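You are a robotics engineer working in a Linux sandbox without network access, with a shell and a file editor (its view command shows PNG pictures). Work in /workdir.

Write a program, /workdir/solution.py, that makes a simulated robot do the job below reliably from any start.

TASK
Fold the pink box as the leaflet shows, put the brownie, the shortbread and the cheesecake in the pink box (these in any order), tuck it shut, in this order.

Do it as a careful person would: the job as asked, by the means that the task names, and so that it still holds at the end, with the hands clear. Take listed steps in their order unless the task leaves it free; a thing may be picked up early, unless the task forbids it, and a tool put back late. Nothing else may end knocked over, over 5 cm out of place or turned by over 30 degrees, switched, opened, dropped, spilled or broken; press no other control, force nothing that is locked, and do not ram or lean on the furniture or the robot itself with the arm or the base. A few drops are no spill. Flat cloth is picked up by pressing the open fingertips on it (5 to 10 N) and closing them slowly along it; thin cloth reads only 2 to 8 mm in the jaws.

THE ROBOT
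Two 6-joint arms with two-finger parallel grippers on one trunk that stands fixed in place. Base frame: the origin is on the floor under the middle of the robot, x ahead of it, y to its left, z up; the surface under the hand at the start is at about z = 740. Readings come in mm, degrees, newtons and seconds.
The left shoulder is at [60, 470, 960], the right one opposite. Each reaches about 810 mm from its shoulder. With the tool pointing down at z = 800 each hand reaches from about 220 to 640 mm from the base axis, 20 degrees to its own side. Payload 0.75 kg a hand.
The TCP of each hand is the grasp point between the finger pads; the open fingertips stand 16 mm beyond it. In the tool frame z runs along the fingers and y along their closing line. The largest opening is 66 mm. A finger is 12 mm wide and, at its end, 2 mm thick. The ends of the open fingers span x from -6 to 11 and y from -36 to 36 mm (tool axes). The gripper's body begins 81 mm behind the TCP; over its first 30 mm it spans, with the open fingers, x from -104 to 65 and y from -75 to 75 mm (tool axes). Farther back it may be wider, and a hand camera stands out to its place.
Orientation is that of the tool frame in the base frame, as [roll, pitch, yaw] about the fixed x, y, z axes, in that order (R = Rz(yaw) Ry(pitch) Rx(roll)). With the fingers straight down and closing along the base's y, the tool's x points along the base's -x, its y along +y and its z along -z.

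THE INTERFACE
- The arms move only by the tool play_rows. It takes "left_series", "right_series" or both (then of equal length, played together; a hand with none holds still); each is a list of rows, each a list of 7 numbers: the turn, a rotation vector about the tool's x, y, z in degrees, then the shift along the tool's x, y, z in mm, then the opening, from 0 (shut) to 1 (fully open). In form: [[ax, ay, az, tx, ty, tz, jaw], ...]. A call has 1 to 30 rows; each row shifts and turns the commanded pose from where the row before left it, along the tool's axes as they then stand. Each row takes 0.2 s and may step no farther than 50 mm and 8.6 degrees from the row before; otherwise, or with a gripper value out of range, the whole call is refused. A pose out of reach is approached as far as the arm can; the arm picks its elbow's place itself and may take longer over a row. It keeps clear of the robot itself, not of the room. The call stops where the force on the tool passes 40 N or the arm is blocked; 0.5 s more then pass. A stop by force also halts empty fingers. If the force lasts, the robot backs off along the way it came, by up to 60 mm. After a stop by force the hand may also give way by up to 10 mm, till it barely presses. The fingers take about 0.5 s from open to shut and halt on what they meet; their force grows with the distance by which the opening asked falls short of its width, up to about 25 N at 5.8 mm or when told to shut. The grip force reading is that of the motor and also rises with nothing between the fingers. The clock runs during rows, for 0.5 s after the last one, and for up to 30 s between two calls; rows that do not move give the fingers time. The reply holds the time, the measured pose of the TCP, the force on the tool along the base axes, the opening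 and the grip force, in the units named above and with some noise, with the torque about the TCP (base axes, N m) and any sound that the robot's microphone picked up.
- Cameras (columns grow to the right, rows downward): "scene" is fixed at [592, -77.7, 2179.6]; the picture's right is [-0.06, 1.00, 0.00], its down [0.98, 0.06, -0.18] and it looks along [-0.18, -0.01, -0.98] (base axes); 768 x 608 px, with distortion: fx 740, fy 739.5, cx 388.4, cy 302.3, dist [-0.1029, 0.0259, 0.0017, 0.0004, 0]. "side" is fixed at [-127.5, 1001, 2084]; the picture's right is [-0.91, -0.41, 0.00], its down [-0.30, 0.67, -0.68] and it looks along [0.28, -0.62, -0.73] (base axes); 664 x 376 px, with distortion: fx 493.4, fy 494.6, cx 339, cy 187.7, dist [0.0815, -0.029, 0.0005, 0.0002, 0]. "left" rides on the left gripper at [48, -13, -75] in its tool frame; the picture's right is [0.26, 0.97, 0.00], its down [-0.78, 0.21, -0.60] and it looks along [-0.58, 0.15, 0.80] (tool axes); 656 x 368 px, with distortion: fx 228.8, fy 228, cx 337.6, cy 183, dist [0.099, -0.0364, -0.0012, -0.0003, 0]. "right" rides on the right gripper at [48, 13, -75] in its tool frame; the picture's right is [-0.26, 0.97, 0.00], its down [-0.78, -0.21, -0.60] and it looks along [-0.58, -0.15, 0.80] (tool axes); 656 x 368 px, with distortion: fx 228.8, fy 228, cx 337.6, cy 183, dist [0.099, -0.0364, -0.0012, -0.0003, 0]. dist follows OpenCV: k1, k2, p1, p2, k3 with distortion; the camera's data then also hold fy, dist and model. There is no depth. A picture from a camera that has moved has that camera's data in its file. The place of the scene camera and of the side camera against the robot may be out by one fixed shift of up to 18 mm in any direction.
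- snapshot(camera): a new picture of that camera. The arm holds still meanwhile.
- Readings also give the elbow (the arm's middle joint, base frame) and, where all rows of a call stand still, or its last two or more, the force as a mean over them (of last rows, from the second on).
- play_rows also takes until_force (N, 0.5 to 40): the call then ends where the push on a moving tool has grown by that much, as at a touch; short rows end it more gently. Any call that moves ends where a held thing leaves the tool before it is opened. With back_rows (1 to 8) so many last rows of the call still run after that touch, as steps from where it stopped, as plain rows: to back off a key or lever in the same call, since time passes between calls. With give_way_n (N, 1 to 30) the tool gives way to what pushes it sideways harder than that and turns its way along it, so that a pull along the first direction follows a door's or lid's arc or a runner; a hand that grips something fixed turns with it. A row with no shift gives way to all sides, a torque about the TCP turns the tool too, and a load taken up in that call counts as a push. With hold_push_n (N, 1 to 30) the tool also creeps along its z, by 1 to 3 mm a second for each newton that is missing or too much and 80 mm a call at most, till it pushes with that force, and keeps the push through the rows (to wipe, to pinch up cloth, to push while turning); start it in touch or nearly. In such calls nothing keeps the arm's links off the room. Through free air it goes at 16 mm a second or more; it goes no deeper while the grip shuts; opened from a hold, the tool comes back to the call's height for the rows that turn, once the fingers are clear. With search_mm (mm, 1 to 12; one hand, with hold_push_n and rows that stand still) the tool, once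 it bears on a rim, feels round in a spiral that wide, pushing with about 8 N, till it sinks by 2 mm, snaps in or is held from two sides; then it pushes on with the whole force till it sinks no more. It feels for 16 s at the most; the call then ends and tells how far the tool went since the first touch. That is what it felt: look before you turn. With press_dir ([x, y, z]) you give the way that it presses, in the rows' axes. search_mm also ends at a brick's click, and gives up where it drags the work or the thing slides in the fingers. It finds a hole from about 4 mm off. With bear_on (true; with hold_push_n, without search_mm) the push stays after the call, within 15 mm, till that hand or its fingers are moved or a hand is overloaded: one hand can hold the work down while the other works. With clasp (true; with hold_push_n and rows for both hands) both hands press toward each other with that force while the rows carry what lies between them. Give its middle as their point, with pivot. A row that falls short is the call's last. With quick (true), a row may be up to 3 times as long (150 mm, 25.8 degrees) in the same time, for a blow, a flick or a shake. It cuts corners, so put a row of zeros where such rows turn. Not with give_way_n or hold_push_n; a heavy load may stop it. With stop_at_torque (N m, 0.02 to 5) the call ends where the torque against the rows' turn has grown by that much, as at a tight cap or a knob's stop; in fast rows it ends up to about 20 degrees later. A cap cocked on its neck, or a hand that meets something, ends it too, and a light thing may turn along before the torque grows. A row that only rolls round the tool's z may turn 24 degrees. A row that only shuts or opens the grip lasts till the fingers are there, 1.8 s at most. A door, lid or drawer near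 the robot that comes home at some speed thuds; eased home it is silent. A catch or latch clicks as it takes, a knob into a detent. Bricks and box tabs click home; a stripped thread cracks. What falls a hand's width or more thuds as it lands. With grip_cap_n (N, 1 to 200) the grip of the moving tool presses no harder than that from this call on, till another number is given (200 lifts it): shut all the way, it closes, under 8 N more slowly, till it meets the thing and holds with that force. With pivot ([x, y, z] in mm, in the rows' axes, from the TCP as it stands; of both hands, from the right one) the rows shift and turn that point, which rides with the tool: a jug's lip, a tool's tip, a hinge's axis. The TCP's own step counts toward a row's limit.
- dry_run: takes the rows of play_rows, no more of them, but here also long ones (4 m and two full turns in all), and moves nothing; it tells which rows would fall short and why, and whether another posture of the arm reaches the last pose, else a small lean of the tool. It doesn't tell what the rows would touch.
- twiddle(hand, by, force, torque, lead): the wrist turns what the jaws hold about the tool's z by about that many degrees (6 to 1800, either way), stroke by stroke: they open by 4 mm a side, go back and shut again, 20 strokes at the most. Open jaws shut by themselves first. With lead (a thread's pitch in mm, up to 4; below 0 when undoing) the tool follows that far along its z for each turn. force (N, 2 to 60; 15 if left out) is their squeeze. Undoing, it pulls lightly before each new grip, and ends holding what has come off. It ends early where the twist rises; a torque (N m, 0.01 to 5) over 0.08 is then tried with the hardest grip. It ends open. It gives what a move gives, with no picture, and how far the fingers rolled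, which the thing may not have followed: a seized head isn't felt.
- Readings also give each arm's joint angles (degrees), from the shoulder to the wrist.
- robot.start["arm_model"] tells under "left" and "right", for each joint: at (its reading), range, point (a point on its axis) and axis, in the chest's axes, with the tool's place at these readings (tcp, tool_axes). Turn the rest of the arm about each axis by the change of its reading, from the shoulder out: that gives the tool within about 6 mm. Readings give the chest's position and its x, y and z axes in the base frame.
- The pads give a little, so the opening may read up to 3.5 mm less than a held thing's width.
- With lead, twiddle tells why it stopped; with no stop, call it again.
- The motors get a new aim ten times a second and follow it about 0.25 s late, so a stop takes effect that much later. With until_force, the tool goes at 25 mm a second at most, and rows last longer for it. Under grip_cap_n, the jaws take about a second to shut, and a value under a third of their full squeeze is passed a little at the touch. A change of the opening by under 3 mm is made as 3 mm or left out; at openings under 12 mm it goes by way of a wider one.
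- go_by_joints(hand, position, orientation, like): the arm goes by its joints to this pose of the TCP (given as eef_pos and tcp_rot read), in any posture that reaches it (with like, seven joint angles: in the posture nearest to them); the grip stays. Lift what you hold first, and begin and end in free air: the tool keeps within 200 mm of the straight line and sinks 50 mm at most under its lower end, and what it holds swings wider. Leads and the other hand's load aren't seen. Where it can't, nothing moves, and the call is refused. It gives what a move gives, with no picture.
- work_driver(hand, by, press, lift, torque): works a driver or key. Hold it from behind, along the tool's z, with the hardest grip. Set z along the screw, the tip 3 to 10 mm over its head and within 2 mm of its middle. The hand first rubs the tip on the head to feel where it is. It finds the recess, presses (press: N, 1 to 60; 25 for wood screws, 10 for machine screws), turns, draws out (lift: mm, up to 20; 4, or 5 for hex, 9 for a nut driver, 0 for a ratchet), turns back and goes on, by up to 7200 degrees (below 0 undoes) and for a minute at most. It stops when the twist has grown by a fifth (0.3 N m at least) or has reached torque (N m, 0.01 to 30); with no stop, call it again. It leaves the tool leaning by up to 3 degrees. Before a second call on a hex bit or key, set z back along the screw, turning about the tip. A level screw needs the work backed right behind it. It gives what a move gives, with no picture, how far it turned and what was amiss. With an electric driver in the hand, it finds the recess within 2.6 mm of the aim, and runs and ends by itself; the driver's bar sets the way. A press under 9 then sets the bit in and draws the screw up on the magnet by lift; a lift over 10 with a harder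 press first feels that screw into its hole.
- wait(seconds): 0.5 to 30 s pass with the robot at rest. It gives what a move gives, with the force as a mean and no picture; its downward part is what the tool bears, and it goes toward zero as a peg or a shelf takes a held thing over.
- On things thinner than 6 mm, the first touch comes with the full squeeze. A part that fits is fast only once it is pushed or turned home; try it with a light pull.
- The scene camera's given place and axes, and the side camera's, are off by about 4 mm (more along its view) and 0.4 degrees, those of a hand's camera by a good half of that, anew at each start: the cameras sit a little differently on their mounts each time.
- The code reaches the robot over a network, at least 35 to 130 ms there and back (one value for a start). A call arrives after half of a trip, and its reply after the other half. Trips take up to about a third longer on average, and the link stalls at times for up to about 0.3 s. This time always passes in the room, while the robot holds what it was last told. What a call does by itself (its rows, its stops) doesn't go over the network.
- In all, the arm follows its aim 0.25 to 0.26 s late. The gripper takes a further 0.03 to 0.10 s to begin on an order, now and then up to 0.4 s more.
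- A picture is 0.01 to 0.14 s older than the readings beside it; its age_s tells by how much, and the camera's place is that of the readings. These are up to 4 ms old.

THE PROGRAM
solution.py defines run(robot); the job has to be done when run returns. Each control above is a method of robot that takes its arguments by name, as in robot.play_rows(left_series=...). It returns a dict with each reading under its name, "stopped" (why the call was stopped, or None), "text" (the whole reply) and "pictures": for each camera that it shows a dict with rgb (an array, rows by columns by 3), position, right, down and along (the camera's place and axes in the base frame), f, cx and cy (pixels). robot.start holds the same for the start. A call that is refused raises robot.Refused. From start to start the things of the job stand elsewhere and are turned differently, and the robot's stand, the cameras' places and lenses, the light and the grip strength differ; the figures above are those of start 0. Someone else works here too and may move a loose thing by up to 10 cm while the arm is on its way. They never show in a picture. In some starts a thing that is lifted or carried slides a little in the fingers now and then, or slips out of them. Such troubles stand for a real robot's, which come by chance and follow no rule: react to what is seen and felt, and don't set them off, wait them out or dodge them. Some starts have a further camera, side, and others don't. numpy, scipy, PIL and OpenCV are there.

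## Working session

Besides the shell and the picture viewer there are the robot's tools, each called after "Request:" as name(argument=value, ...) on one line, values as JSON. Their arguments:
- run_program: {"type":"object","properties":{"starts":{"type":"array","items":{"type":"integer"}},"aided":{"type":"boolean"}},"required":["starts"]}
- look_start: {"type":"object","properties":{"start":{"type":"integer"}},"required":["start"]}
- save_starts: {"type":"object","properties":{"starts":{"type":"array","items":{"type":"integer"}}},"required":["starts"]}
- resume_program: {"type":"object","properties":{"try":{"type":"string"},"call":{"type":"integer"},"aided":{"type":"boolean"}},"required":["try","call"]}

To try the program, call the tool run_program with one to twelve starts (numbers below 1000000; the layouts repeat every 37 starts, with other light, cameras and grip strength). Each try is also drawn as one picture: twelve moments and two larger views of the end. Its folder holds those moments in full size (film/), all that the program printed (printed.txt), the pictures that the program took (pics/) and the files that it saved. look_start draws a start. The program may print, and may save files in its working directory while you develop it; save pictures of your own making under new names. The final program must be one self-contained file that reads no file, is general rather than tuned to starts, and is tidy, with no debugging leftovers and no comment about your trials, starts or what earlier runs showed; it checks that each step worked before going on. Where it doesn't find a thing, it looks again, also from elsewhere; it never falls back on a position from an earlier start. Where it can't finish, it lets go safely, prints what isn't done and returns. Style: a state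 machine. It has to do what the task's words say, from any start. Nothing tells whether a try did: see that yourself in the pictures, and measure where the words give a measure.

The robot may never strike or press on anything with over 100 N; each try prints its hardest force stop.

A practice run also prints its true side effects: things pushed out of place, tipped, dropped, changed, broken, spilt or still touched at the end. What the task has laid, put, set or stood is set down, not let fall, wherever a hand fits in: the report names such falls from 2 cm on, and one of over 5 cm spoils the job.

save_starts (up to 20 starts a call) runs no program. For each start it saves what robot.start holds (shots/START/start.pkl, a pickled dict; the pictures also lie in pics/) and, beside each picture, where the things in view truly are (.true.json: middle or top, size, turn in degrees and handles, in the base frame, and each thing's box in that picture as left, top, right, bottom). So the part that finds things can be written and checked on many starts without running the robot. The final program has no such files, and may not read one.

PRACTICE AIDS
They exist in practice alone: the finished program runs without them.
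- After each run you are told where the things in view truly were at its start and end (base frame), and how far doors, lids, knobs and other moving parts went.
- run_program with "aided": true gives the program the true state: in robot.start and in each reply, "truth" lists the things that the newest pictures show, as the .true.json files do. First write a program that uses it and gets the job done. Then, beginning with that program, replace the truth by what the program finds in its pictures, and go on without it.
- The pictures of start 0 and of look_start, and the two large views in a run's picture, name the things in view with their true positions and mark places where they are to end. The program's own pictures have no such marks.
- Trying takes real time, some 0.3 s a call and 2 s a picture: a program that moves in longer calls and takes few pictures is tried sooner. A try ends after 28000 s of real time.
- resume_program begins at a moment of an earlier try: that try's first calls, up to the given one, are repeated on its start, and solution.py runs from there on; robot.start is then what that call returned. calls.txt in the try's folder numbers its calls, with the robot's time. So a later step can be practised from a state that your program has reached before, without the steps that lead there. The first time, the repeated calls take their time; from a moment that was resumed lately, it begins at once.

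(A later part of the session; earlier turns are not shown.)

```bash
cd /workdir; cat dev/flat.py dev/devtools.py dev/xp.py dev/mock.py dev/e3.py dev/g1.py dev/opt.py dev/coll.py
```

```text
TABLE = 740.
HALF = [(203.3, 0), (203.3, 32.5), (206.3, 34.5), (206.3, 66), (203.3, 68), (203.3, 86), (154.4, 88.5), (147.7, 88.5), (147.7, 92), (96.6, 92), (96.6, 94.5), (152.5, 94.5), (152.5, 131), (133, 141), (93.2, 141), (93.2, 142.7), (-93.2, 142.7), (-93.2, 141), (-132, 141), (-152, 131), (-152, 94.5), (-96.6, 94.5), (-96.6, 92), (-147.7, 92), (-147.7, 87.2), (-155, 87.2), (-156, 95), (-162, 105), (-178, 118), (-202, 130.5), (-308, 130.5), (-325, 87.2), (-331, 87.2), (-331, 83), (-374.5, 70.5)]
OUT = np.array(HALF + [(u, -v) for u, v in HALF[:0:-1]])
SLOTS = [np.array([(88, s*33), (91.8, s*33), (91.8, s*68), (88, s*68)])[::-s] for s in (1, -1)]
def samples(polys, ds=3):
    P = []; N = []
    for poly in polys:
        for a, b in zip(poly, np.roll(poly, -1, 0)):
            L = np.linalg.norm(b-a)
            if L < 6: continue
            t = (b-a)/L
            for s in np.linspace(2, L-2, max(2, int(L/ds))): P.append(a+t*s); N.append([t[1], -t[0]])
    return np.array(P), np.array(N)
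def flat_fit(cam, T, radii=(30, 20, 12, 6, 4, 3, 3), dbg=None):
    f = cv2.GaussianBlur(cam['rgb'].astype(np.float32), (0, 0), 0.7)+2; bg = f[..., 2]/f[..., 1]; rg = f[..., 0]/f[..., 1]
    blue = f[..., 2]; H, W = blue.shape
    pink = ((bg > 0.85) & (rg > 1.13) & (blue > 50)).astype(np.float32)
    wood = ((bg < 0.72) & (rg > 1.2) & (f[..., 0] > 45)).astype(np.float32)
    P2, N2 = samples([OUT]+SLOTS); app = apply
    for rad in radii:
        c = inv(T)[:3, 3]
        z = np.where(((c[:2]-P2)*N2).sum(1) > 0, 0.3, 2.9)
        P = np.c_[P2, z]; N = np.c_[N2, 0*z]; Tn = np.c_[-N2[:, 1], N2[:, 0], 0*z]
        Pc = app(T, P); uv = project(cam, Pc)
        t = project(cam, app(T, P+Tn*.5))-uv; n = np.c_[t[:, 1], -t[:, 0]]; n /= np.linalg.norm(n, axis=1)[:, None]+1e-9
        n *= np.sign(((project(cam, app(T, P+N*.5))-uv)*n).sum(1))[:, None]
        ok = (Pc[:, 2] > 20) & (np.hypot(Pc[:, 0], Pc[:, 1]) < 1.6*Pc[:, 2]) & (uv[:, 0] > 4) & (uv[:, 0] < W-5) & (uv[:, 1] > 4) & (uv[:, 1] < H-5)
        P, uv, n = P[ok], uv[ok], n[ok]
        if len(P) < 20: return T, 0, 9, None
        s = np.arange(-rad-3, rad+3.1, .5)
        G = (uv[:, None]+s[None, :, None]*n[:, None]).astype(np.float32)
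        smp = lambda im: cv2.remap(im, G[..., 0], G[..., 1], cv2.INTER_LINEAR, borderMode=cv2.BORDER_CONSTANT)
        pk, wd, bl = smp(pink), smp(wood), smp(blue)
        sc = (bl[:, 5:-7]-bl[:, 7:-5])*(pk[:, :-12] > .5)*((wd[:, 12:] > .5) | (wd[:, 9:-3] > .5))
        sc = sc*(1-0.3*np.abs(s[6:-6])/rad)
        k = sc.argmax(1); i = np.arange(len(k)); good = (sc[i, k] > 8) & (k > 0) & (k < sc.shape[1]-1)
        gr = bl[:, 5:-7]-bl[:, 7:-5]; kk = np.clip(k, 1, sc.shape[1]-2)
        a, b, c = gr[i, kk-1], gr[i, kk], gr[i, kk+1]
        off = s[6:-6][k]+.5*np.clip(.5*(a-c)/np.minimum(a-2*b+c, -1e-3), -1, 1)
        P, n, tgt = P[good], n[good], (uv+off[:, None]*n)[good]
        if len(P) < 20: return T, 0, 9, None
        for it in range(4):
            res = lambda T: ((project(cam, app(T, P))-tgt)*n).sum(1)
            r0 = res(T)
            J = np.stack([(res(twist(e*.01)@T)-r0)/.01 for e in np.eye(6)], 1)
            w = 1/(1+(r0/max(.6, rad/4))**2)
            Hs = J.T@(J*w[:, None])
            T = twist(np.linalg.solve(Hs+np.diag([.02]*3+[.05]*3)*(rad*rad/4), -J.T@(w*r0)))@T
    r0 = res(T)
    return T, int((abs(r0) < 1).sum()), float(np.median(abs(r0))), Hs
def calibrate(rig, views, B0):
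    """views: (arm, q, box->camera, information)"""
    arms = list(rig.arms.values())
    prior = np.r_[np.tile(np.r_[1, .6, .6, 2, 2, 2.5, 2, 2, 2, .3, .3, .3], 2), 30, 30, 1., 5]
    W = [np.linalg.cholesky(inv(inv(H+1e-6*np.eye(6))*.7**2+np.diag([.4]*3+[.08]*3)**2)).T for _, _, _, H in views]
    def box(x): return frame(B0[:3, 3]+x[24:27], Rz(x[27])@B0[:3, :3])
    def errs(x):
        out = []
        for arm, q, T, _ in views:
            y = x[12*arms.index(arm):][:12]
            out.append(untwist(inv(arm.fk(q+y[:6])@arm.given_mount@twist(y[6:]))@box(x)@inv(T)))
        return out
    x = least_squares(lambda x: np.r_[np.concatenate([w@e for w, e in zip(W, errs(x*prior))]), x], np.zeros(28), loss='soft_l1', f_scale=2).x*prior
    for i, arm in enumerate(arms):
        q = arm.ik(arm.goal)-arm.offset
        arm.offset = x[12*i:12*i+6]; arm.mount = arm.given_mount@twist(x[12*i+6:12*i+12]); arm.goal = arm.fk(q+arm.offset)
        print(arm.name, 'offset', arm.offset.round(2).tolist(), 'mount', x[12*i+6:12*i+12].round(2).tolist())
    return box(x)


import pickle, os, time, sys
np.set_printoptions(precision=1, suppress=True, linewidth=220)
SHORT = {'back wall': 'BW', 'front wall': 'FW', 'wall top': 'WT', 'inner wall': 'IW', 'left side': 'LS', 'right side': 'RS', 'left back ear': 'lb', 'left front ear': 'lf', 'right back ear': 'rb', 'right front ear': 'rf', 'lid': 'LID', 'lid flap': 'FL', 'left lid wing': 'LW', 'right lid wing': 'RW'}
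class Spy:
    """Counts calls, keeps the newest truth, logs pictures."""
    def __init__(s, robot):
        s._r = robot; s.start = robot.start; s.Refused = robot.Refused; s.n = 0; s.truth = robot.start.get('truth'); s.log = []; s.rig = None; s.dyn = []
    def __getattr__(s, name):
        f = getattr(s._r, name)
        def call(**kw):
            r = f(**kw); s.n += 1
            if r.get('truth'): s.truth = r['truth']
            extra = [l for l in r['text'].split('\n') if l and not l.startswith(('time_s', 'left_', 'right_', 'chest', 'left joints allow', 'right joints allow', 'taken', 'stops so far'))]
            if extra: print('   !!', s.n, [e[:200] for e in extra])
            if name == 'snapshot' and s.rig is not None:
                s.log.append(dict(n=s.n, cam=kw['camera'], pic=r['pictures'][kw['camera']], truth=s.truth, arms={h: dict(q=a.q.copy(), pose=a.pose, mount=a.mount, offset=a.offset.copy(), width=a.width) for h, a in s.rig.arms.items()}))
            if s.rig is not None and name != 'snapshot':
                s.dyn.append(dict(n=s.n, t=r['time_s'], truth=s.truth, arms={h: dict(aim=a.aim, goal=a.goal, lead=a.lead, bias=a.bias, push=a.push, offset=a.offset, pos=r[h+'_eef_pos'], rot=r[h+'_tcp_rot'], F=r[h+'_force'], M=r[h+'_ft_torque'], w=r[h+'_grip_width']) for h, a in s.rig.arms.items()}))
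            return r
        return call
    def dump(s): pickle.dump(s.log, open('log.pkl', 'wb')); pickle.dump(s.dyn, open('dyn.pkl', 'wb'))
def true_box(truth):
    T = {t['name']: t for t in truth}
    P = np.array([T[n][k] for n in ('pink box back wall', 'pink box front wall') for k in ('pivot',) if n in T] + [T['pink box']['centre']])[:, :2]
    a = T['pink box']['yaw']-90
    if len(P) == 3: a = (a + a + wrap(heading(P[1]-P[0])-a))/2
    return frame([*T['pink box']['centre'][:2], 740], Rz(a))
def angles(truth):
    if not truth: return ''
    A = {SHORT[t['name'][9:]]: t['now'] for t in truth if 'now' in t}
    return ' '.join('%s=%.0f' % (k, A[k]) for k in SHORT.values() if k in A and abs(A[k]) > .5) + ' | ' + ' '.join('%s y%d t%s' % ([int(v) for v in t['centre']], t['yaw'], t['tilt']) for t in truth if t['name'] == 'pink box')
def checkpoint(name, spy, rig, extra=None):
    pickle.dump(dict(n=spy.n, arms={h: dict(a.__dict__) for h, a in rig.arms.items()}, extra=extra, truth=spy.truth), open(f'ck_{name}.pkl', 'wb'))
    print('CHECKPOINT', name, 'call', spy.n)
def restore(path, spy, rig):
    d = pickle.load(open(path, 'rb')); spy.n = d['n']
    for h, a in rig.arms.items(): a.__dict__.update(d['arms'][h])
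    return d['extra']
def begin(robot, ck):
    global rb, g, L, R, B
    rb = Spy(robot); g = Rig(rb); rb.rig = g; L, R = g.left, g.right
    B = restore('/workdir/runs/'+ck, rb, g)
    return rb
def bt(p, jh, lh=0., lean=0., at=(4, 0, 0)):
    return B @ tool(p, jh, lh, lean) @ frame(-np.array(at, float))
def where(a, at=(4, 0, 0)): return apply(inv(B) @ a.pose, at)
def rep(tag, a=None, at=(4, 0, 0)):
    print(rb.n, tag, '' if a is None else '%s want %s F %s w %.1f' % (where(a, at), apply(inv(B)@a.goal, at), B[:3, :3].T@a.force, a.width), angles(rb.truth))
def F(u, v, z): return B[:3, :3] @ np.array([u, v, z], float)
def ang(n='LS'):
    for t in rb.truth:
        if 'now' in t and SHORT[t['name'][9:]] == n: return t['now']
"""Kinematic stand-in: runs solution.py with arms that follow exactly, to catch unreachable poses and slips of the pen."""
import sys,pickle,runpy,io,contextlib,os,re
import numpy as np
from scipy.spatial.transform import Rotation as Ro
src=open('/workdir/solution.py').read(); ck=re.findall(r"begin\(robot, '([^']*)'",src)
S=re.findall(r'start(\d+)',ck[-1])[0]; st=pickle.load(open(f'/workdir/shots/{S}/start.pkl','rb'))
import json
truth=pickle.load(open('/workdir/runs/'+ck[-1],'rb')).get('truth') or json.load(open(f'/workdir/shots/{S}/pics/000_scene.true.json'))['things']
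class M:
    Refused=RuntimeError
    def __init__(s):
        s.T={}; s.w={}; s.t=0
        d=pickle.load(open('/workdir/runs/'+ck[-1],'rb'))
        for h in ('left','right'):
            T=d['arms'][h]['aim'].copy(); T[:3,3]-=16*T[:3,2]; s.T[h]=T; s.w[h]=d['arms'][h]['jaw']*66
        s.start=dict(st); s.start.update(s.rd())
    def rd(s):
        r=dict(stopped=None,text='',time_s=s.t,truth=truth,pictures=st['pictures'])
        for h in s.T: r.update({h+'_eef_pos':s.T[h][:3,3].tolist(),h+'_tcp_rot':Ro.from_matrix(s.T[h][:3,:3]).as_euler('xyz',degrees=True).tolist(),h+'_grip_width':s.w[h],h+'_force':[0,0,0],h+'_ft_torque':[0,0,0],h+'_joint angles':[0]*7,h+'_gripper_force':0})
        return r
    def play_rows(s,**k):
        for h in s.T:
            for r in k.get(h+'_series',[]):
                D=np.eye(4); D[:3,:3]=Ro.from_rotvec(np.radians(r[:3])).as_matrix(); D[:3,3]=r[3:6]; s.T[h]=s.T[h]@D; s.w[h]=66*r[6]
        return s.rd()
    def snapshot(s,camera): return s.rd()
    def wait(s,seconds): return s.rd()
os.chdir('/tmp'); f=io.StringIO()
try:
    with contextlib.redirect_stdout(f): runpy.run_path('/workdir/solution.py')['run'](M())
    print('mock ok')
finally:
    out=f.getvalue().split('\n'); print('\n'.join(l for l in out if '-v' in sys.argv or 'reach' in l or l.startswith('#')))
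def run(robot):
    robot = Spy(robot); g = Rig(robot); robot.rig = g; L, R = g.left, g.right
    B = true_box(robot.truth); c = B[:3, 3]
    views = []
    for arm, other in ((R, L), (L, R)):
        g.move({other: [(tool([330, 330*-other.side, 960], 0), 1.)]})
        out = heading(c-arm.shoulder)
        for yaw, lh, lean, r, z in ((-70, 180, 10, 0, 130), (0, 180, 30, 0, 150), (70, 180, 10, 0, 130), (70, 0, 25, 40, 60), (0, 0, 25, 20, 70), (-70, 0, 25, 40, 60), (-20, 90, 25, -30, 70), (20, -90, 25, -30, 70)):
            T = tool(c+Rz(out)@[r-30, 0, z], out+yaw, out+lh, lean)
            while arm.room(T) < 4: T = shifted(T, Rz(out)@[-10, 0, 0])
            g.travel({arm: [T]})
            e0 = (arm.goal-arm.pose)[:3, 3]; eq = arm.ik(arm.goal)-arm.q
            pic = g.picture(arm.name)
            Tc, n, m, H = flat_fit(pic, inv(arm.pose@arm.mount)@B)
            print(n, round(m, 2), end='; ')
            if n > 100 and m < .3: views.append((arm, arm.q, Tc, H))
        g.move({arm: [shifted(arm.goal, [0, 0, 80])]})
    B = calibrate(g, views, B); print(B[:3, 3], heading(B[:, 0]))
    g.travel({L: [(tool([330, 250, 900], 0), 0.)], R: [(tool([330, -250, 900], 0), 0.)]})
    checkpoint('cal', robot, g, B)
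    robot.dump()
import pickle,json
for f in ('base','cam','box'): exec(open(f'/workdir/dev/{f}.py').read())
def ortho(pic,x0,x1,y0,y1,mm,z=740):
    xs=np.arange(x0,x1,mm); ys=np.arange(y0,y1,mm)
    G=np.stack([*np.meshgrid(xs,ys,indexing='ij'),np.full((len(xs),len(ys)),z)],-1)
    uv=project(pic,apply(inv(camera_pose(pic)),G)).astype(np.float32)
    return cv2.remap(pic['rgb'],uv[...,0],uv[...,1],cv2.INTER_AREA)
ims=[]
for s in range(37):
    st=pickle.load(open(f'/workdir/shots/{s}/start.pkl','rb')); mm=4.
    im=ortho(st['pictures']['scene'],140,760,-800,480,mm).copy()
    P=lambda x,y:(int((y+800)/mm),int((x-140)/mm))
    cv2.rectangle(im,P(215,-625),P(576,130),(0,255,0),1); cv2.putText(im,str(s),(2,12),0,.45,(255,255,255),1)
    ims.append(im)
ims+= [ims[0]*0]*3
W=np.vstack([np.hstack(ims[i:i+4]) for i in range(0,40,4)])
cv2.imwrite('/workdir/pics/t.png',W[:775,:,::-1]); cv2.imwrite('/workdir/pics/t2.png',W[775:,:,::-1])
for f in ('base','box','coll'): exec(open(f'/workdir/dev/{f}.py').read())
L,R=Arm('left'),Arm('right')
# signed distance to the gripper as boxes (tool frame, origin at the fingertips)
BOXES=[((-30,35),(-80,80),(-118,-90)),((35,65),(-30,30),(-115,-84)),((-104,-30),(-25,25),(-150,-100)),((-35,35),(-35,35),(-250,-116))]
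def sd_box(P,b):
    b=np.array(b,float); q=abs(P-b.mean(1))-(b[:,1]-b[:,0])/2
    return norm(np.maximum(q,0),axis=1)+np.minimum(q.max(1),0)
def sd_body(T,P):
    P=apply(inv(T),P); return np.min([sd_box(P,b) for b in BOXES],0)
def sd_fing(T,jaw,P):
    P=apply(inv(T),P); z=-P[:,2]; f=lambda *v: np.interp(z,(0,45,65,88),v); y=abs(P[:,1])-33*jaw
    q=np.stack([np.maximum(f(-2,-20,-28,-20)-P[:,0],P[:,0]-f(10.3,21,26,20)),np.maximum(f(0,4,2,0)-y,y-f(2,24,28,25)),np.maximum(-z,z-90)],1)
    return norm(np.maximum(q,0),axis=1)+np.minimum(q.max(1),0)
def sd(T,jaw,P): return np.minimum(sd_body(T,P),sd_fing(T,jaw,P))
BODYS=np.vstack([_box(*b,16) for b in BOXES]); FS=FING[::5]
def small(T,jaw): F=FS+[0,33*jaw,0]; return apply(T,np.vstack([BODYS,F,F*[1,-1,1]]))
def boxpts(B,ang,skip=()):
    P=unfolded(ang); C=np.vstack([apply(B@P[n],PP[n][::2]) for n in PP if n not in skip]+[[[0,0,2000.]]]); return C[C[:,2]>747]
def plat(C): return sd_box(C,((-200,180),(-700,700),(600,832))).min()
def minimize(f,lo,hi,N=900,seed=0,restarts=3):
    rng=np.random.default_rng(seed); lo,hi=np.array(lo,float),np.array(hi,float); out=[]
    for r in range(restarts):
        bx,bs=None,1e18
        for i in range(N//restarts):
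            t=i/(N/restarts)
            x=(rng.uniform(lo,hi) if t<.25 else np.clip(bx+(hi-lo)*rng.normal(size=len(lo))*(rng.random(len(lo))<.6)*.2*(1.08-t),lo,hi)).round()
            s,m=f(x)
            if s<bs: bs,bx,bm=s,x,m
        out.append((bs,bx,bm))
    return min(out,key=lambda o:o[0])
def pen(m,want=25): return sum(max(0,want-v)**2 for v in m.values())
def show(m): return {k:int(v) for k,v in m.items() if v<25}
def holder(B,H,u,v,yaw,lean,z=3):
    hl=round(heading((apply(B,[u,v,0])-H.shoulder)@B[:3,:3])+yaw); return B@hand([u,v,z],hl,lean),hl
def both(B,H,TH,F,steps,skipF=(),hjaw=1.):
    """steps: (pose, jaw, angles)"""
    m={'roomH':min(H.room(TH),H.room(shifted(TH,[0,0,50])))*3,'roomF':min(F.room(T) for T,_,_ in steps)*3}
    if min(m.values())<0: return m
    CH=small(TH,hjaw); m['Htab']=apply(TH,BODYS)[:,2].min()-740; m['Hplat']=plat(CH); m['edge']=apply(TH,[[10,33*hjaw,0],[10,-33*hjaw,0]])[:,0].min()-305
    for T,j,A in steps:
        C=small(T,j); P=boxpts(B,A); P2=boxpts(B,A,skipF)
        for k,v in (('hh',sd(TH,hjaw,C).min()),('plat',plat(C)),('leaf',leaflet(C)+8),('Hbox',sd(TH,hjaw,P).min()+8),('Fbox',min(sd_body(T,P).min(),sd_fing(T,j,P2).min()+5)+8),('Ftab',apply(T,BODYS)[:,2].min()-740)): m[k]=min(m.get(k,99),v)
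    return m
from scipy.spatial import cKDTree
def _box(x, y, z, d=7):
    ax = [np.linspace(a, b, max(2, int((b-a)/d)+2)) for a, b in (x, y, z)]
    G = np.stack(np.meshgrid(*ax, indexing='ij'), -1); m = np.zeros(G.shape[:3], bool)
    m[[0, -1]] = m[:, [0, -1]] = m[:, :, [0, -1]] = True
    return G[m]
BODY = np.vstack([_box((-30, 35), (-80, 80), (-118, -90)), _box((35, 65), (-30, 30), (-115, -84)), _box((-104, -30), (-25, 25), (-150, -100)), _box((-35, 35), (-35, 35), (-250, -116), 10)])
def _finger():
    P = []
    for z in np.arange(0, 89, 5.):
        f = lambda *v: np.interp(z, (0, 45, 65, 88), v)
        P.append(_box((f(-2, -20, -28, -20), f(10.3, 21, 26, 20)), (f(0, 4, 2, 0), f(2, 24, 28, 25)), (-z, -z)))
    return np.unique(np.vstack(P), axis=0)
FING = _finger()
def fingers(jaw): F = FING+[0, 33*jaw, 0]; return np.vstack([F, F*[1, -1, 1]])
def cloud(T, jaw): return apply(T, np.vstack([BODY, fingers(jaw)]))
def _pp():
    out = {}
    for n, p in PANELS.items():
        lo, hi = p.outline.min(0), p.outline.max(0)
        G = np.stack(np.meshgrid(*[np.linspace(a, b, int((b-a)/6)+2) for a, b in zip(lo, hi)]), -1).reshape(-1, 2)
        G = G[[cv2.pointPolygonTest(p.outline.astype(np.float32), tuple(map(float, q)), True) > -.5 for q in G]]
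        out[n] = np.c_[G, np.full(len(G), 1.5)]
    return out
PP = _pp()
def box_cloud(B, ang, skip=()):
    P = unfolded(ang); C = np.vstack([apply(B@P[n], PP[n]) for n in PP if n not in skip]+[[[0, 0, 2000.]]])
    return C[C[:, 2] > 746]
def gap(A, Bc): return cKDTree(A).query(Bc, distance_upper_bound=60)[0].min().clip(0, 60)
def platform(C): return np.hypot(np.maximum(C[:, 0]-180, 0), np.maximum(C[:, 2]-832, 0)).min()
def leaflet(C, x0=578): return (x0+(C[:, 2]-740)*.6-C[:, 0]).min()*.85
```

```bash
cd /workdir/dev; for f in f20 f21 f22; do echo "## $f"; cat $f.py; done; grep -l "def lock\|press_rim\|lock_front" f*.py; ls -t f*.py | head -30 | tr '\n' ' '
```

```text
## f20
def run(robot):
    global B
    begin(robot, '056_start23/ck_w.pkl')
    try:
        retruth()
        crush(R, 'far wing', -245, 1, 0, 22, press=21); look(R)
        for k in range(3):
            prise(R, 'flap', 0, 1, 0, top=44, wait=6, press=21); look(R)
            if tang('flap') > 15: break
        scoop(R, 'flap', 0, 1, 0, tang('flap') or 24, top=110); look(R); rep('flap')
        checkpoint('a', rb, g, B)
        carry(R, 'near side', -40, -1, 0, std(445, 0)); look(R)
        for k in range(3):
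            prise(R, 'near wing', -235, -1, 0, top=44, wait=6, press=21); look(R)
            if tang('near wing') > 15: break
        scoop(R, 'near wing', -235, -1, 0, tang('near wing') or 24, top=138, wait=3); look(R)
        carry(R, 'near side', -40, -1, 0, std(400, -15)); look(R)
        crush(R, 'near wing', -245, -1, 0, 22, press=21); look(R)
        checkpoint('b', rb, g, B)
        if min(tang('near wing'), tang('far wing')) < 86 or tang('flap') < 50: return
        for n, v in (('near', -45), ('far', 25)):
            grip_front(L, v=v); ear(R, n+' back ear', top=154, r=44, depth=18); look(R); let_go(L)
        grip_front(L); checkpoint('e', rb, g, B)
        raise_back(R)
        B = std(370, 50); g.move({L: [sect((93.3, 30), 0, v=0, beta=10)]}, step=14)
        let_go(L); home(L); retruth(); bsay('free', R)
        checkpoint('l', rb, g, B)
        load(L, 'cheesecake', (-42, -36), 4); load(L, 'shortbread', (-42, 36), 4); load(L, 'brownie', (23, 0), 4)
        home(L); retruth(); bsay('loaded', R)
        checkpoint('k', rb, g, B)
    finally: rb.dump()
## f21
def run(robot):
    global B
    begin(robot, '073_start23/ck_e.pkl')
    try:
        g.picture('scene')
        raise_back(R)
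        B = std(370, 50); g.move({L: [sect((93.3, 30), 0, v=0, beta=10)]}, step=14)
        let_go(L); home(L); retruth(); bsay('free', R)
        checkpoint('l', rb, g, B)
        if tang('flap') < 50: return
        load(L, 'cheesecake', (-42, -36), 4); load(L, 'shortbread', (-42, 36), 4); load(L, 'brownie', (23, 0), 4)
        home(L); retruth(); bsay('loaded', R)
        checkpoint('k', rb, g, B)
    finally: rb.dump()
## f22
def run(robot):
    global B
    begin(robot, '075_start23/ck_n.pkl')
    try:
        g.move({R: [rstick((-125, 50)), rstick((-200, 130))]}, step=8); retruth()
        checkpoint('m', rb, g, B)
        tuck(L, R)
        checkpoint('n', rb, g, B)
        press_lid(L)
        g.move({R: [corner(82, -10, 15), corner(82, -40, 70)]}, step=8); csay('R off', R)
        for k in range(3): g.take(rb.wait(seconds=20)); csay('later', R)
    finally: rb.dump()
f8.py
f22.py f21.py f20.py f19.py f17.py f18.py f16.py f15.py f14.py f13.py f12.py f11.py f10.py f9.py f8.py f7.py f6.py f5.py f4.py f3.py f2.py f1.py flat.py 
```

```bash
cd /workdir/dev; for f in f4 f5 f6 f7 f8 f9 f10 f11 f12 f13 f14 f15 f16; do echo "## $f"; cat $f.py; done
```

```text
## f4
def run(robot):
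    global B
    begin(robot, '034_start23/ck_p.pkl')
    retruth()
    scoop(R, 'far side', -60, 1, 10, 8.8, lag=30, wait=3); home(R); retruth(); rep('one')
    scoop(R, 'far side', -60, 1, 10, tang('far side') or 50, rho=5, top=140); home(R); retruth()
    rep('end')
    checkpoint('a', rb, g, B); rb.dump()
## f5
def run(robot):
    global B
    begin(robot, '035_start23/ck_a.pkl')
    retruth()
    carry(R, 'far side', -70, 1, 12, std(446, -150)); look(R); rep('carried')
    fold(R, 'near side', (-50, -1, 0), (-60, -1, 0), to=std(405, -130))
    carry(R, 'near side', -40, -1, 0, std(410, -60)); look(R); rep('carried')
    checkpoint('a', rb, g, B); rb.dump()
## f6
def run(robot):
    global B
    begin(robot, '036_start23/ck_a.pkl')
    retruth()
    carry(R, 'near side', -40, -1, 0, std(380, -225)); look(R); rep('carried')
    for n in ('far back ear', 'near back ear', 'near front ear', 'far front ear'):
        ear(R, n); look(R)
    rep('ears')
    checkpoint('a', rb, g, B); rb.dump()
## f7
def run(robot):
    global B
    begin(robot, '040_start23/ck_c.pkl')
    retruth()
    prise(R, 'inner', 0, -1, 0, w=48.9, top=44, wait=3); look(R)
    S = lambda: tang('front')+tang('rim')+tang('inner')
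    scoop(R, 'inner', 0, -1, 0, max(S(), 10), lag=5, top=135, fw=(0, 6), flat=180); look(R)
    carry(R, 'near side', 0, -1, 0, std(385, -90)); look(R); rep('carried')
    checkpoint('a', rb, g, B); rb.dump()
## f8
def run(robot):
    global B
    begin(robot, '042_start23/ck_l.pkl')
    retruth()
    lock_front(L)
    home(L); lift_off(R); look(R); rep('end')
    checkpoint('a', rb, g, B); rb.dump()
## f9
def run(robot):
    global B
    begin(robot, '036_start23/ck_a.pkl')
    retruth()
    carry(R, 'near side', -40, -1, 0, std(405, -140)); look(R)
    scoop(R, 'near side', -60, -1, 0, 82, rho=5, top=136, flat=152, to=std(380, -150)); look(R)
    scoop(R, 'far side', -40, 1, 0, 81, rho=5, top=136, flat=152, to=std(380, -225)); look(R)
    checkpoint('s', rb, g, B)
    for n in ('far back ear', 'near back ear', 'near front ear', 'far front ear'):
        ear(R, n, top=146); look(R)
    carry(R, 'near side', 0, -1, 0, std(360, -250)); look(R)
    checkpoint('c', rb, g, B)
    prise(R, 'inner', 0, -1, 0, w=48.9, top=44, wait=3, soft=6); look(R)
    checkpoint('a', rb, g, B); rb.dump()
## f10
def run(robot):
    global B
    begin(robot, '054_start23/ck_a.pkl')
    A = L; H = R
    P = lambda z, u=105: B@hand([u, -45, z], 270, 0, 54)
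    g.move({L: [shifted(L.goal, [0, 0, 60])]}); home(L)
    g.move({H: [P(58), (P(51), 0, (0, 0, -34))]}, step=3, rest=8); fsay('press', H)
    for k in range(5): g.take(rb.wait(seconds=6)); fsay('held', H)
    print(g.reply['text'], list(g.reply))
    g.move({H: [(P(54), 0), P(62), P(75)]}, step=4, rest=8); fsay('off', H)
    checkpoint('a', rb, g, B); rb.dump()
## f11
def run(robot):
    global B
    begin(robot, '057_start23/ck_c.pkl')
    try:
        retruth()
        prise(R, 'near wing', -235, -1, 0, top=44, wait=6); look(R); rep('pr'); checkpoint('n', rb, g, B)
        fold(R, 'near wing', None, (-235, -1, 0)); rep('nw')
        carry(R, 'near side', -40, -1, 0, std(400, -30)); look(R)
        checkpoint('w', rb, g, B)
        grip_front(L)
        lift_lid(R)
        tip, S = push_lid(R, tang('back') or 12)
        g.take(rb.wait(seconds=10)); bsay('held', R)
        checkpoint('u', rb, g, B)
        g.move({R: [S(tip(b)) for b in np.arange(88, 20, -4)]+[S(tip(20)+(-35, 0))]}, step=14); bsay('rest', R)
        g.move({L: [(L.goal, .5), L.goal, shifted(L.goal, [0, 0, 60])]}, step=14); g.picture('scene'); bsay('free', R)
        checkpoint('a', rb, g, B)
    finally: rb.dump()
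## f12
def run(robot):
    global B
    begin(robot, '059_start23/ck_w.pkl')
    try:
        retruth()
        ear(R, 'far back ear'); look(R)
        ear(R, 'near back ear'); look(R)
        checkpoint('e', rb, g, B)
        grip_front(L)
        lift_lid(R); look(R); bsay('seen', R)
        checkpoint('l', rb, g, B)
    finally: rb.dump()
## f13
def run(robot):
    global B
    begin(robot, '060_start23/ck_e.pkl')
    try:
        retruth()
        carry(R, 'near side', -40, -1, 0, std(355, 55)); look(R)
        checkpoint('c', rb, g, B)
        raise_back(R, L, lean=14, top=63); home(L); look(R); bsay('seen', R)
        checkpoint('l', rb, g, B)
    finally: rb.dump()
## f14
def run(robot):
    global B
    begin(robot, '061_start23/ck_c.pkl')
    try:
        retruth()
        raise_back(R, L, lean=14); home(L); retruth()
        checkpoint('l', rb, g, B)
        load(L, 'cheesecake', (-38, -38)); load(L, 'shortbread', (-38, 38)); load(L, 'brownie', (27, 0))
        home(L); retruth(); bsay('loaded', R)
        checkpoint('k', rb, g, B)
    finally: rb.dump()
## f15
def run(robot):
    global B
    begin(robot, '060_start23/ck_e.pkl')
    try:
        retruth(); grip_front(L, v=-40)
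        for w in (10, 30, 120):
            ear(R, 'near back ear', top=150, wait=w); look(R)
        g.take(rb.wait(seconds=30)); rep('30')
        g.take(rb.wait(seconds=30)); rep('60')
    finally: rb.dump()
## f16
def let_go(A): g.move({A: [(A.goal, .5), A.goal, A.goal, shifted(A.goal, [0, 0, 70])]}, step=14)
def run(robot):
    global B
    begin(robot, '060_start23/ck_e.pkl')
    try:
        retruth()
        for n, v in (('near', -45), ('far', 25)):
            grip_front(L, v=v); ear(R, n+' back ear', top=154, r=44, depth=18); look(R); let_go(L)
        grip_front(L); checkpoint('e', rb, g, B)
        raise_back(R)
        B = std(370, 50); g.move({L: [sect((93.3, 30), 0, v=0, beta=10)]}, step=14)
        let_go(L); home(L); retruth(); bsay('free', R)
        checkpoint('l', rb, g, B)
        load(L, 'cheesecake', (-42, -38), 3); load(L, 'shortbread', (-42, 38), 3); load(L, 'brownie', (23, 0), 3)
        home(L); retruth(); bsay('loaded', R)
        checkpoint('k', rb, g, B)
    finally: rb.dump()
```

```bash
cd /workdir; ls runs | tr '\n' ' '; for r in 047 048 049 050 051 052 053 054 055 056; do d=$(ls -d runs/${r}_*); echo "#### $d"; ls $d | tr '\n' ' '; echo; done; d=$(ls -d runs/054_*); sed -n '/^def run/,$p' $d/solution.py 2>/dev/null; cat dev/f17.py dev/f18.py dev/f19.py
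```

```text
003_start0 004_start14 004_start8 005_start8 006_start18 007_start18 008_start18 009_start18 010_start18 011_start18 012_start18 013_start18 014_start18 015_start18 016_start18 017_start18 018_start18 019_start18 020_start18 021_start18 022_start23 023_start23 024_start23 025_start23 026_start23 027_start23 028_start23 029_start23 030_start23 031_start23 032_start23 033_start23 034_start23 035_start23 036_start23 037_start23 038_start23 039_start23 040_start23 041_start23 042_start23 043_start23 044_start23 045_start23 046_start23 047_start23 048_start23 049_start23 050_start23 051_start23 052_start23 053_start23 054_start23 055_start23 056_start23 057_start23 058_start23 059_start23 060_start23 061_start23 062_start23 063_start23 064_start23 065_start23 066_start23 067_start23 068_start23 069_start23 070_start23 071_start23 072_start23 073_start23 074_start23 075_start23 076_start23 #### runs/047_start23
calls.txt ck_a.pkl ck_l.pkl dyn.pkl film film.png log.pkl pics printed.txt solution.py 
#### runs/048_start23
calls.txt ck_c.pkl ck_h.pkl ck_l.pkl ck_r.pkl dyn.pkl film film.png log.pkl pics printed.txt solution.py 
#### runs/049_start23
calls.txt ck_p.pkl dyn.pkl film film.png log.pkl printed.txt solution.py 
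#### runs/050_start23
calls.txt ck_a.pkl ck_q.pkl dyn.pkl film film.png log.pkl pics printed.txt solution.py 
#### runs/051_start23
calls.txt dyn.pkl film film.png log.pkl pics printed.txt solution.py 
#### runs/052_start23
calls.txt ck_a.pkl ck_q.pkl dyn.pkl film film.png log.pkl printed.txt solution.py 
#### runs/053_start23
calls.txt ck_a.pkl dyn.pkl film film.png log.pkl pics printed.txt solution.py 
#### runs/054_start23
calls.txt ck_a.pkl dyn.pkl film film.png log.pkl printed.txt solution.py 
#### runs/055_start23
calls.txt ck_a.pkl dyn.pkl film film.png log.pkl printed.txt solution.py 
#### runs/056_start23
calls.txt ck_f.pkl ck_w.pkl film film.png pics printed.txt solution.py 
def run(robot):
    global B
    begin(robot, '052_start23/ck_a.pkl')
    A = L; H = R
    P = lambda z, u=105: B@hand([u, -45, z], 270, 0, 54)
    g.move({A: [(A.goal, 0)]}, rest=10, grip_cap_n=200); fsay('shut', A)
    g.move({H: [(P(52), 0, (0, 0, -30))]}, step=3, rest=8); fsay('press', H)
    for cap in (12, 8, 5, 3, 2):
        g.move({A: [(A.goal, 0)]}, rest=20, grip_cap_n=cap); fsay('cap %d %s' % (cap, g.reply['left_gripper_force']), A)
    g.move({A: [(A.goal, 1.)]}, rest=4); fsay('wide', H)
    g.move({H: [(P(54), 0), P(62), P(75)]}, step=4, rest=8); fsay('off', H)
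    checkpoint('a', rb, g, B); rb.dump()
def run(robot):
    global B
    begin(robot, '069_start23/ck_k.pkl')
    try:
        retruth(); straddle(L); b0 = tback()+tang('lid')
        g.travel({R: [shifted(R.goal, [0, -30, 0])]}); g.travel({R: [(T, 0.) for T in swing(R, stick(b0, 0, back=(-30, 0))[0])]})
        g.move({R: [stick(b, 0) for b in np.arange(b0-2, 89, 3)]}, step=12); csay('up', R)
        for lo, hi in ((0, 25), (25, 40), (40, 50), (50, 60), (60, 68), (68, 74), (74, 80)):
            g.move({R: [stick(88, l, rho=np.interp(l, (40, 80), (46, 40))) for l in np.arange(lo, hi+1, 2)]}, step=10); csay('l %d' % hi, R)
            if hi in (25, 60): checkpoint('m%d' % hi, rb, g, B)
        checkpoint('n', rb, g, B)
    finally: rb.dump()
def run(robot):
    global B
    begin(robot, '065_start23/ck_e.pkl')
    try:
        retruth()
        crush(R, 'near wing', -245, -1, 0, 22); look(R)
        crush(R, 'far wing', -245, 1, 0, 22); look(R)
        crush(R, 'flap', 0, 1, 0, 15); look(R); rep('done')
        checkpoint('e', rb, g, B)
        raise_back(R)
        B = std(370, 50); g.move({L: [sect((93.3, 30), 0, v=0, beta=10)]}, step=14)
        let_go(L); home(L); retruth(); bsay('free', R)
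        checkpoint('l', rb, g, B)
        load(L, 'cheesecake', (-42, -36), 4); load(L, 'shortbread', (-42, 36), 4); load(L, 'brownie', (23, 0), 4)
        home(L); retruth(); bsay('loaded', R)
        checkpoint('k', rb, g, B)
    finally: rb.dump()
def run(robot):
    global B
    begin(robot, '070_start23/ck_n.pkl')
    try:
        g.picture('scene')
        g.move({R: [stick(88, l, rho=40) for l in (81, 82, 83)]}, step=10); csay('l 83', R)
        g.move({L: [horn((85, 49), 28), horn((100, 66), 30), horn((130, 90), 30)]}, step=6); csay('L out', R)
        for l in (87, 90, 92):
            g.move({R: [stick(88, l, rho=40, f=(0, 0, -4*(l > 88)-6*(l > 90)))]}, step=3, rest=3); csay('l %d' % l, R)
        g.take(rb.wait(seconds=10)); csay('held', R)
        checkpoint('p', rb, g, B)
        g.move({R: [stick(88, 88, rho=40), stick(88, 80, rho=40), stick(88, 70, rho=40)]}, step=6); csay('off', R)
        g.take(rb.wait(seconds=20)); csay('later', R)
        home(L); home(R); csay('home', R)
    finally: rb.dump()
```

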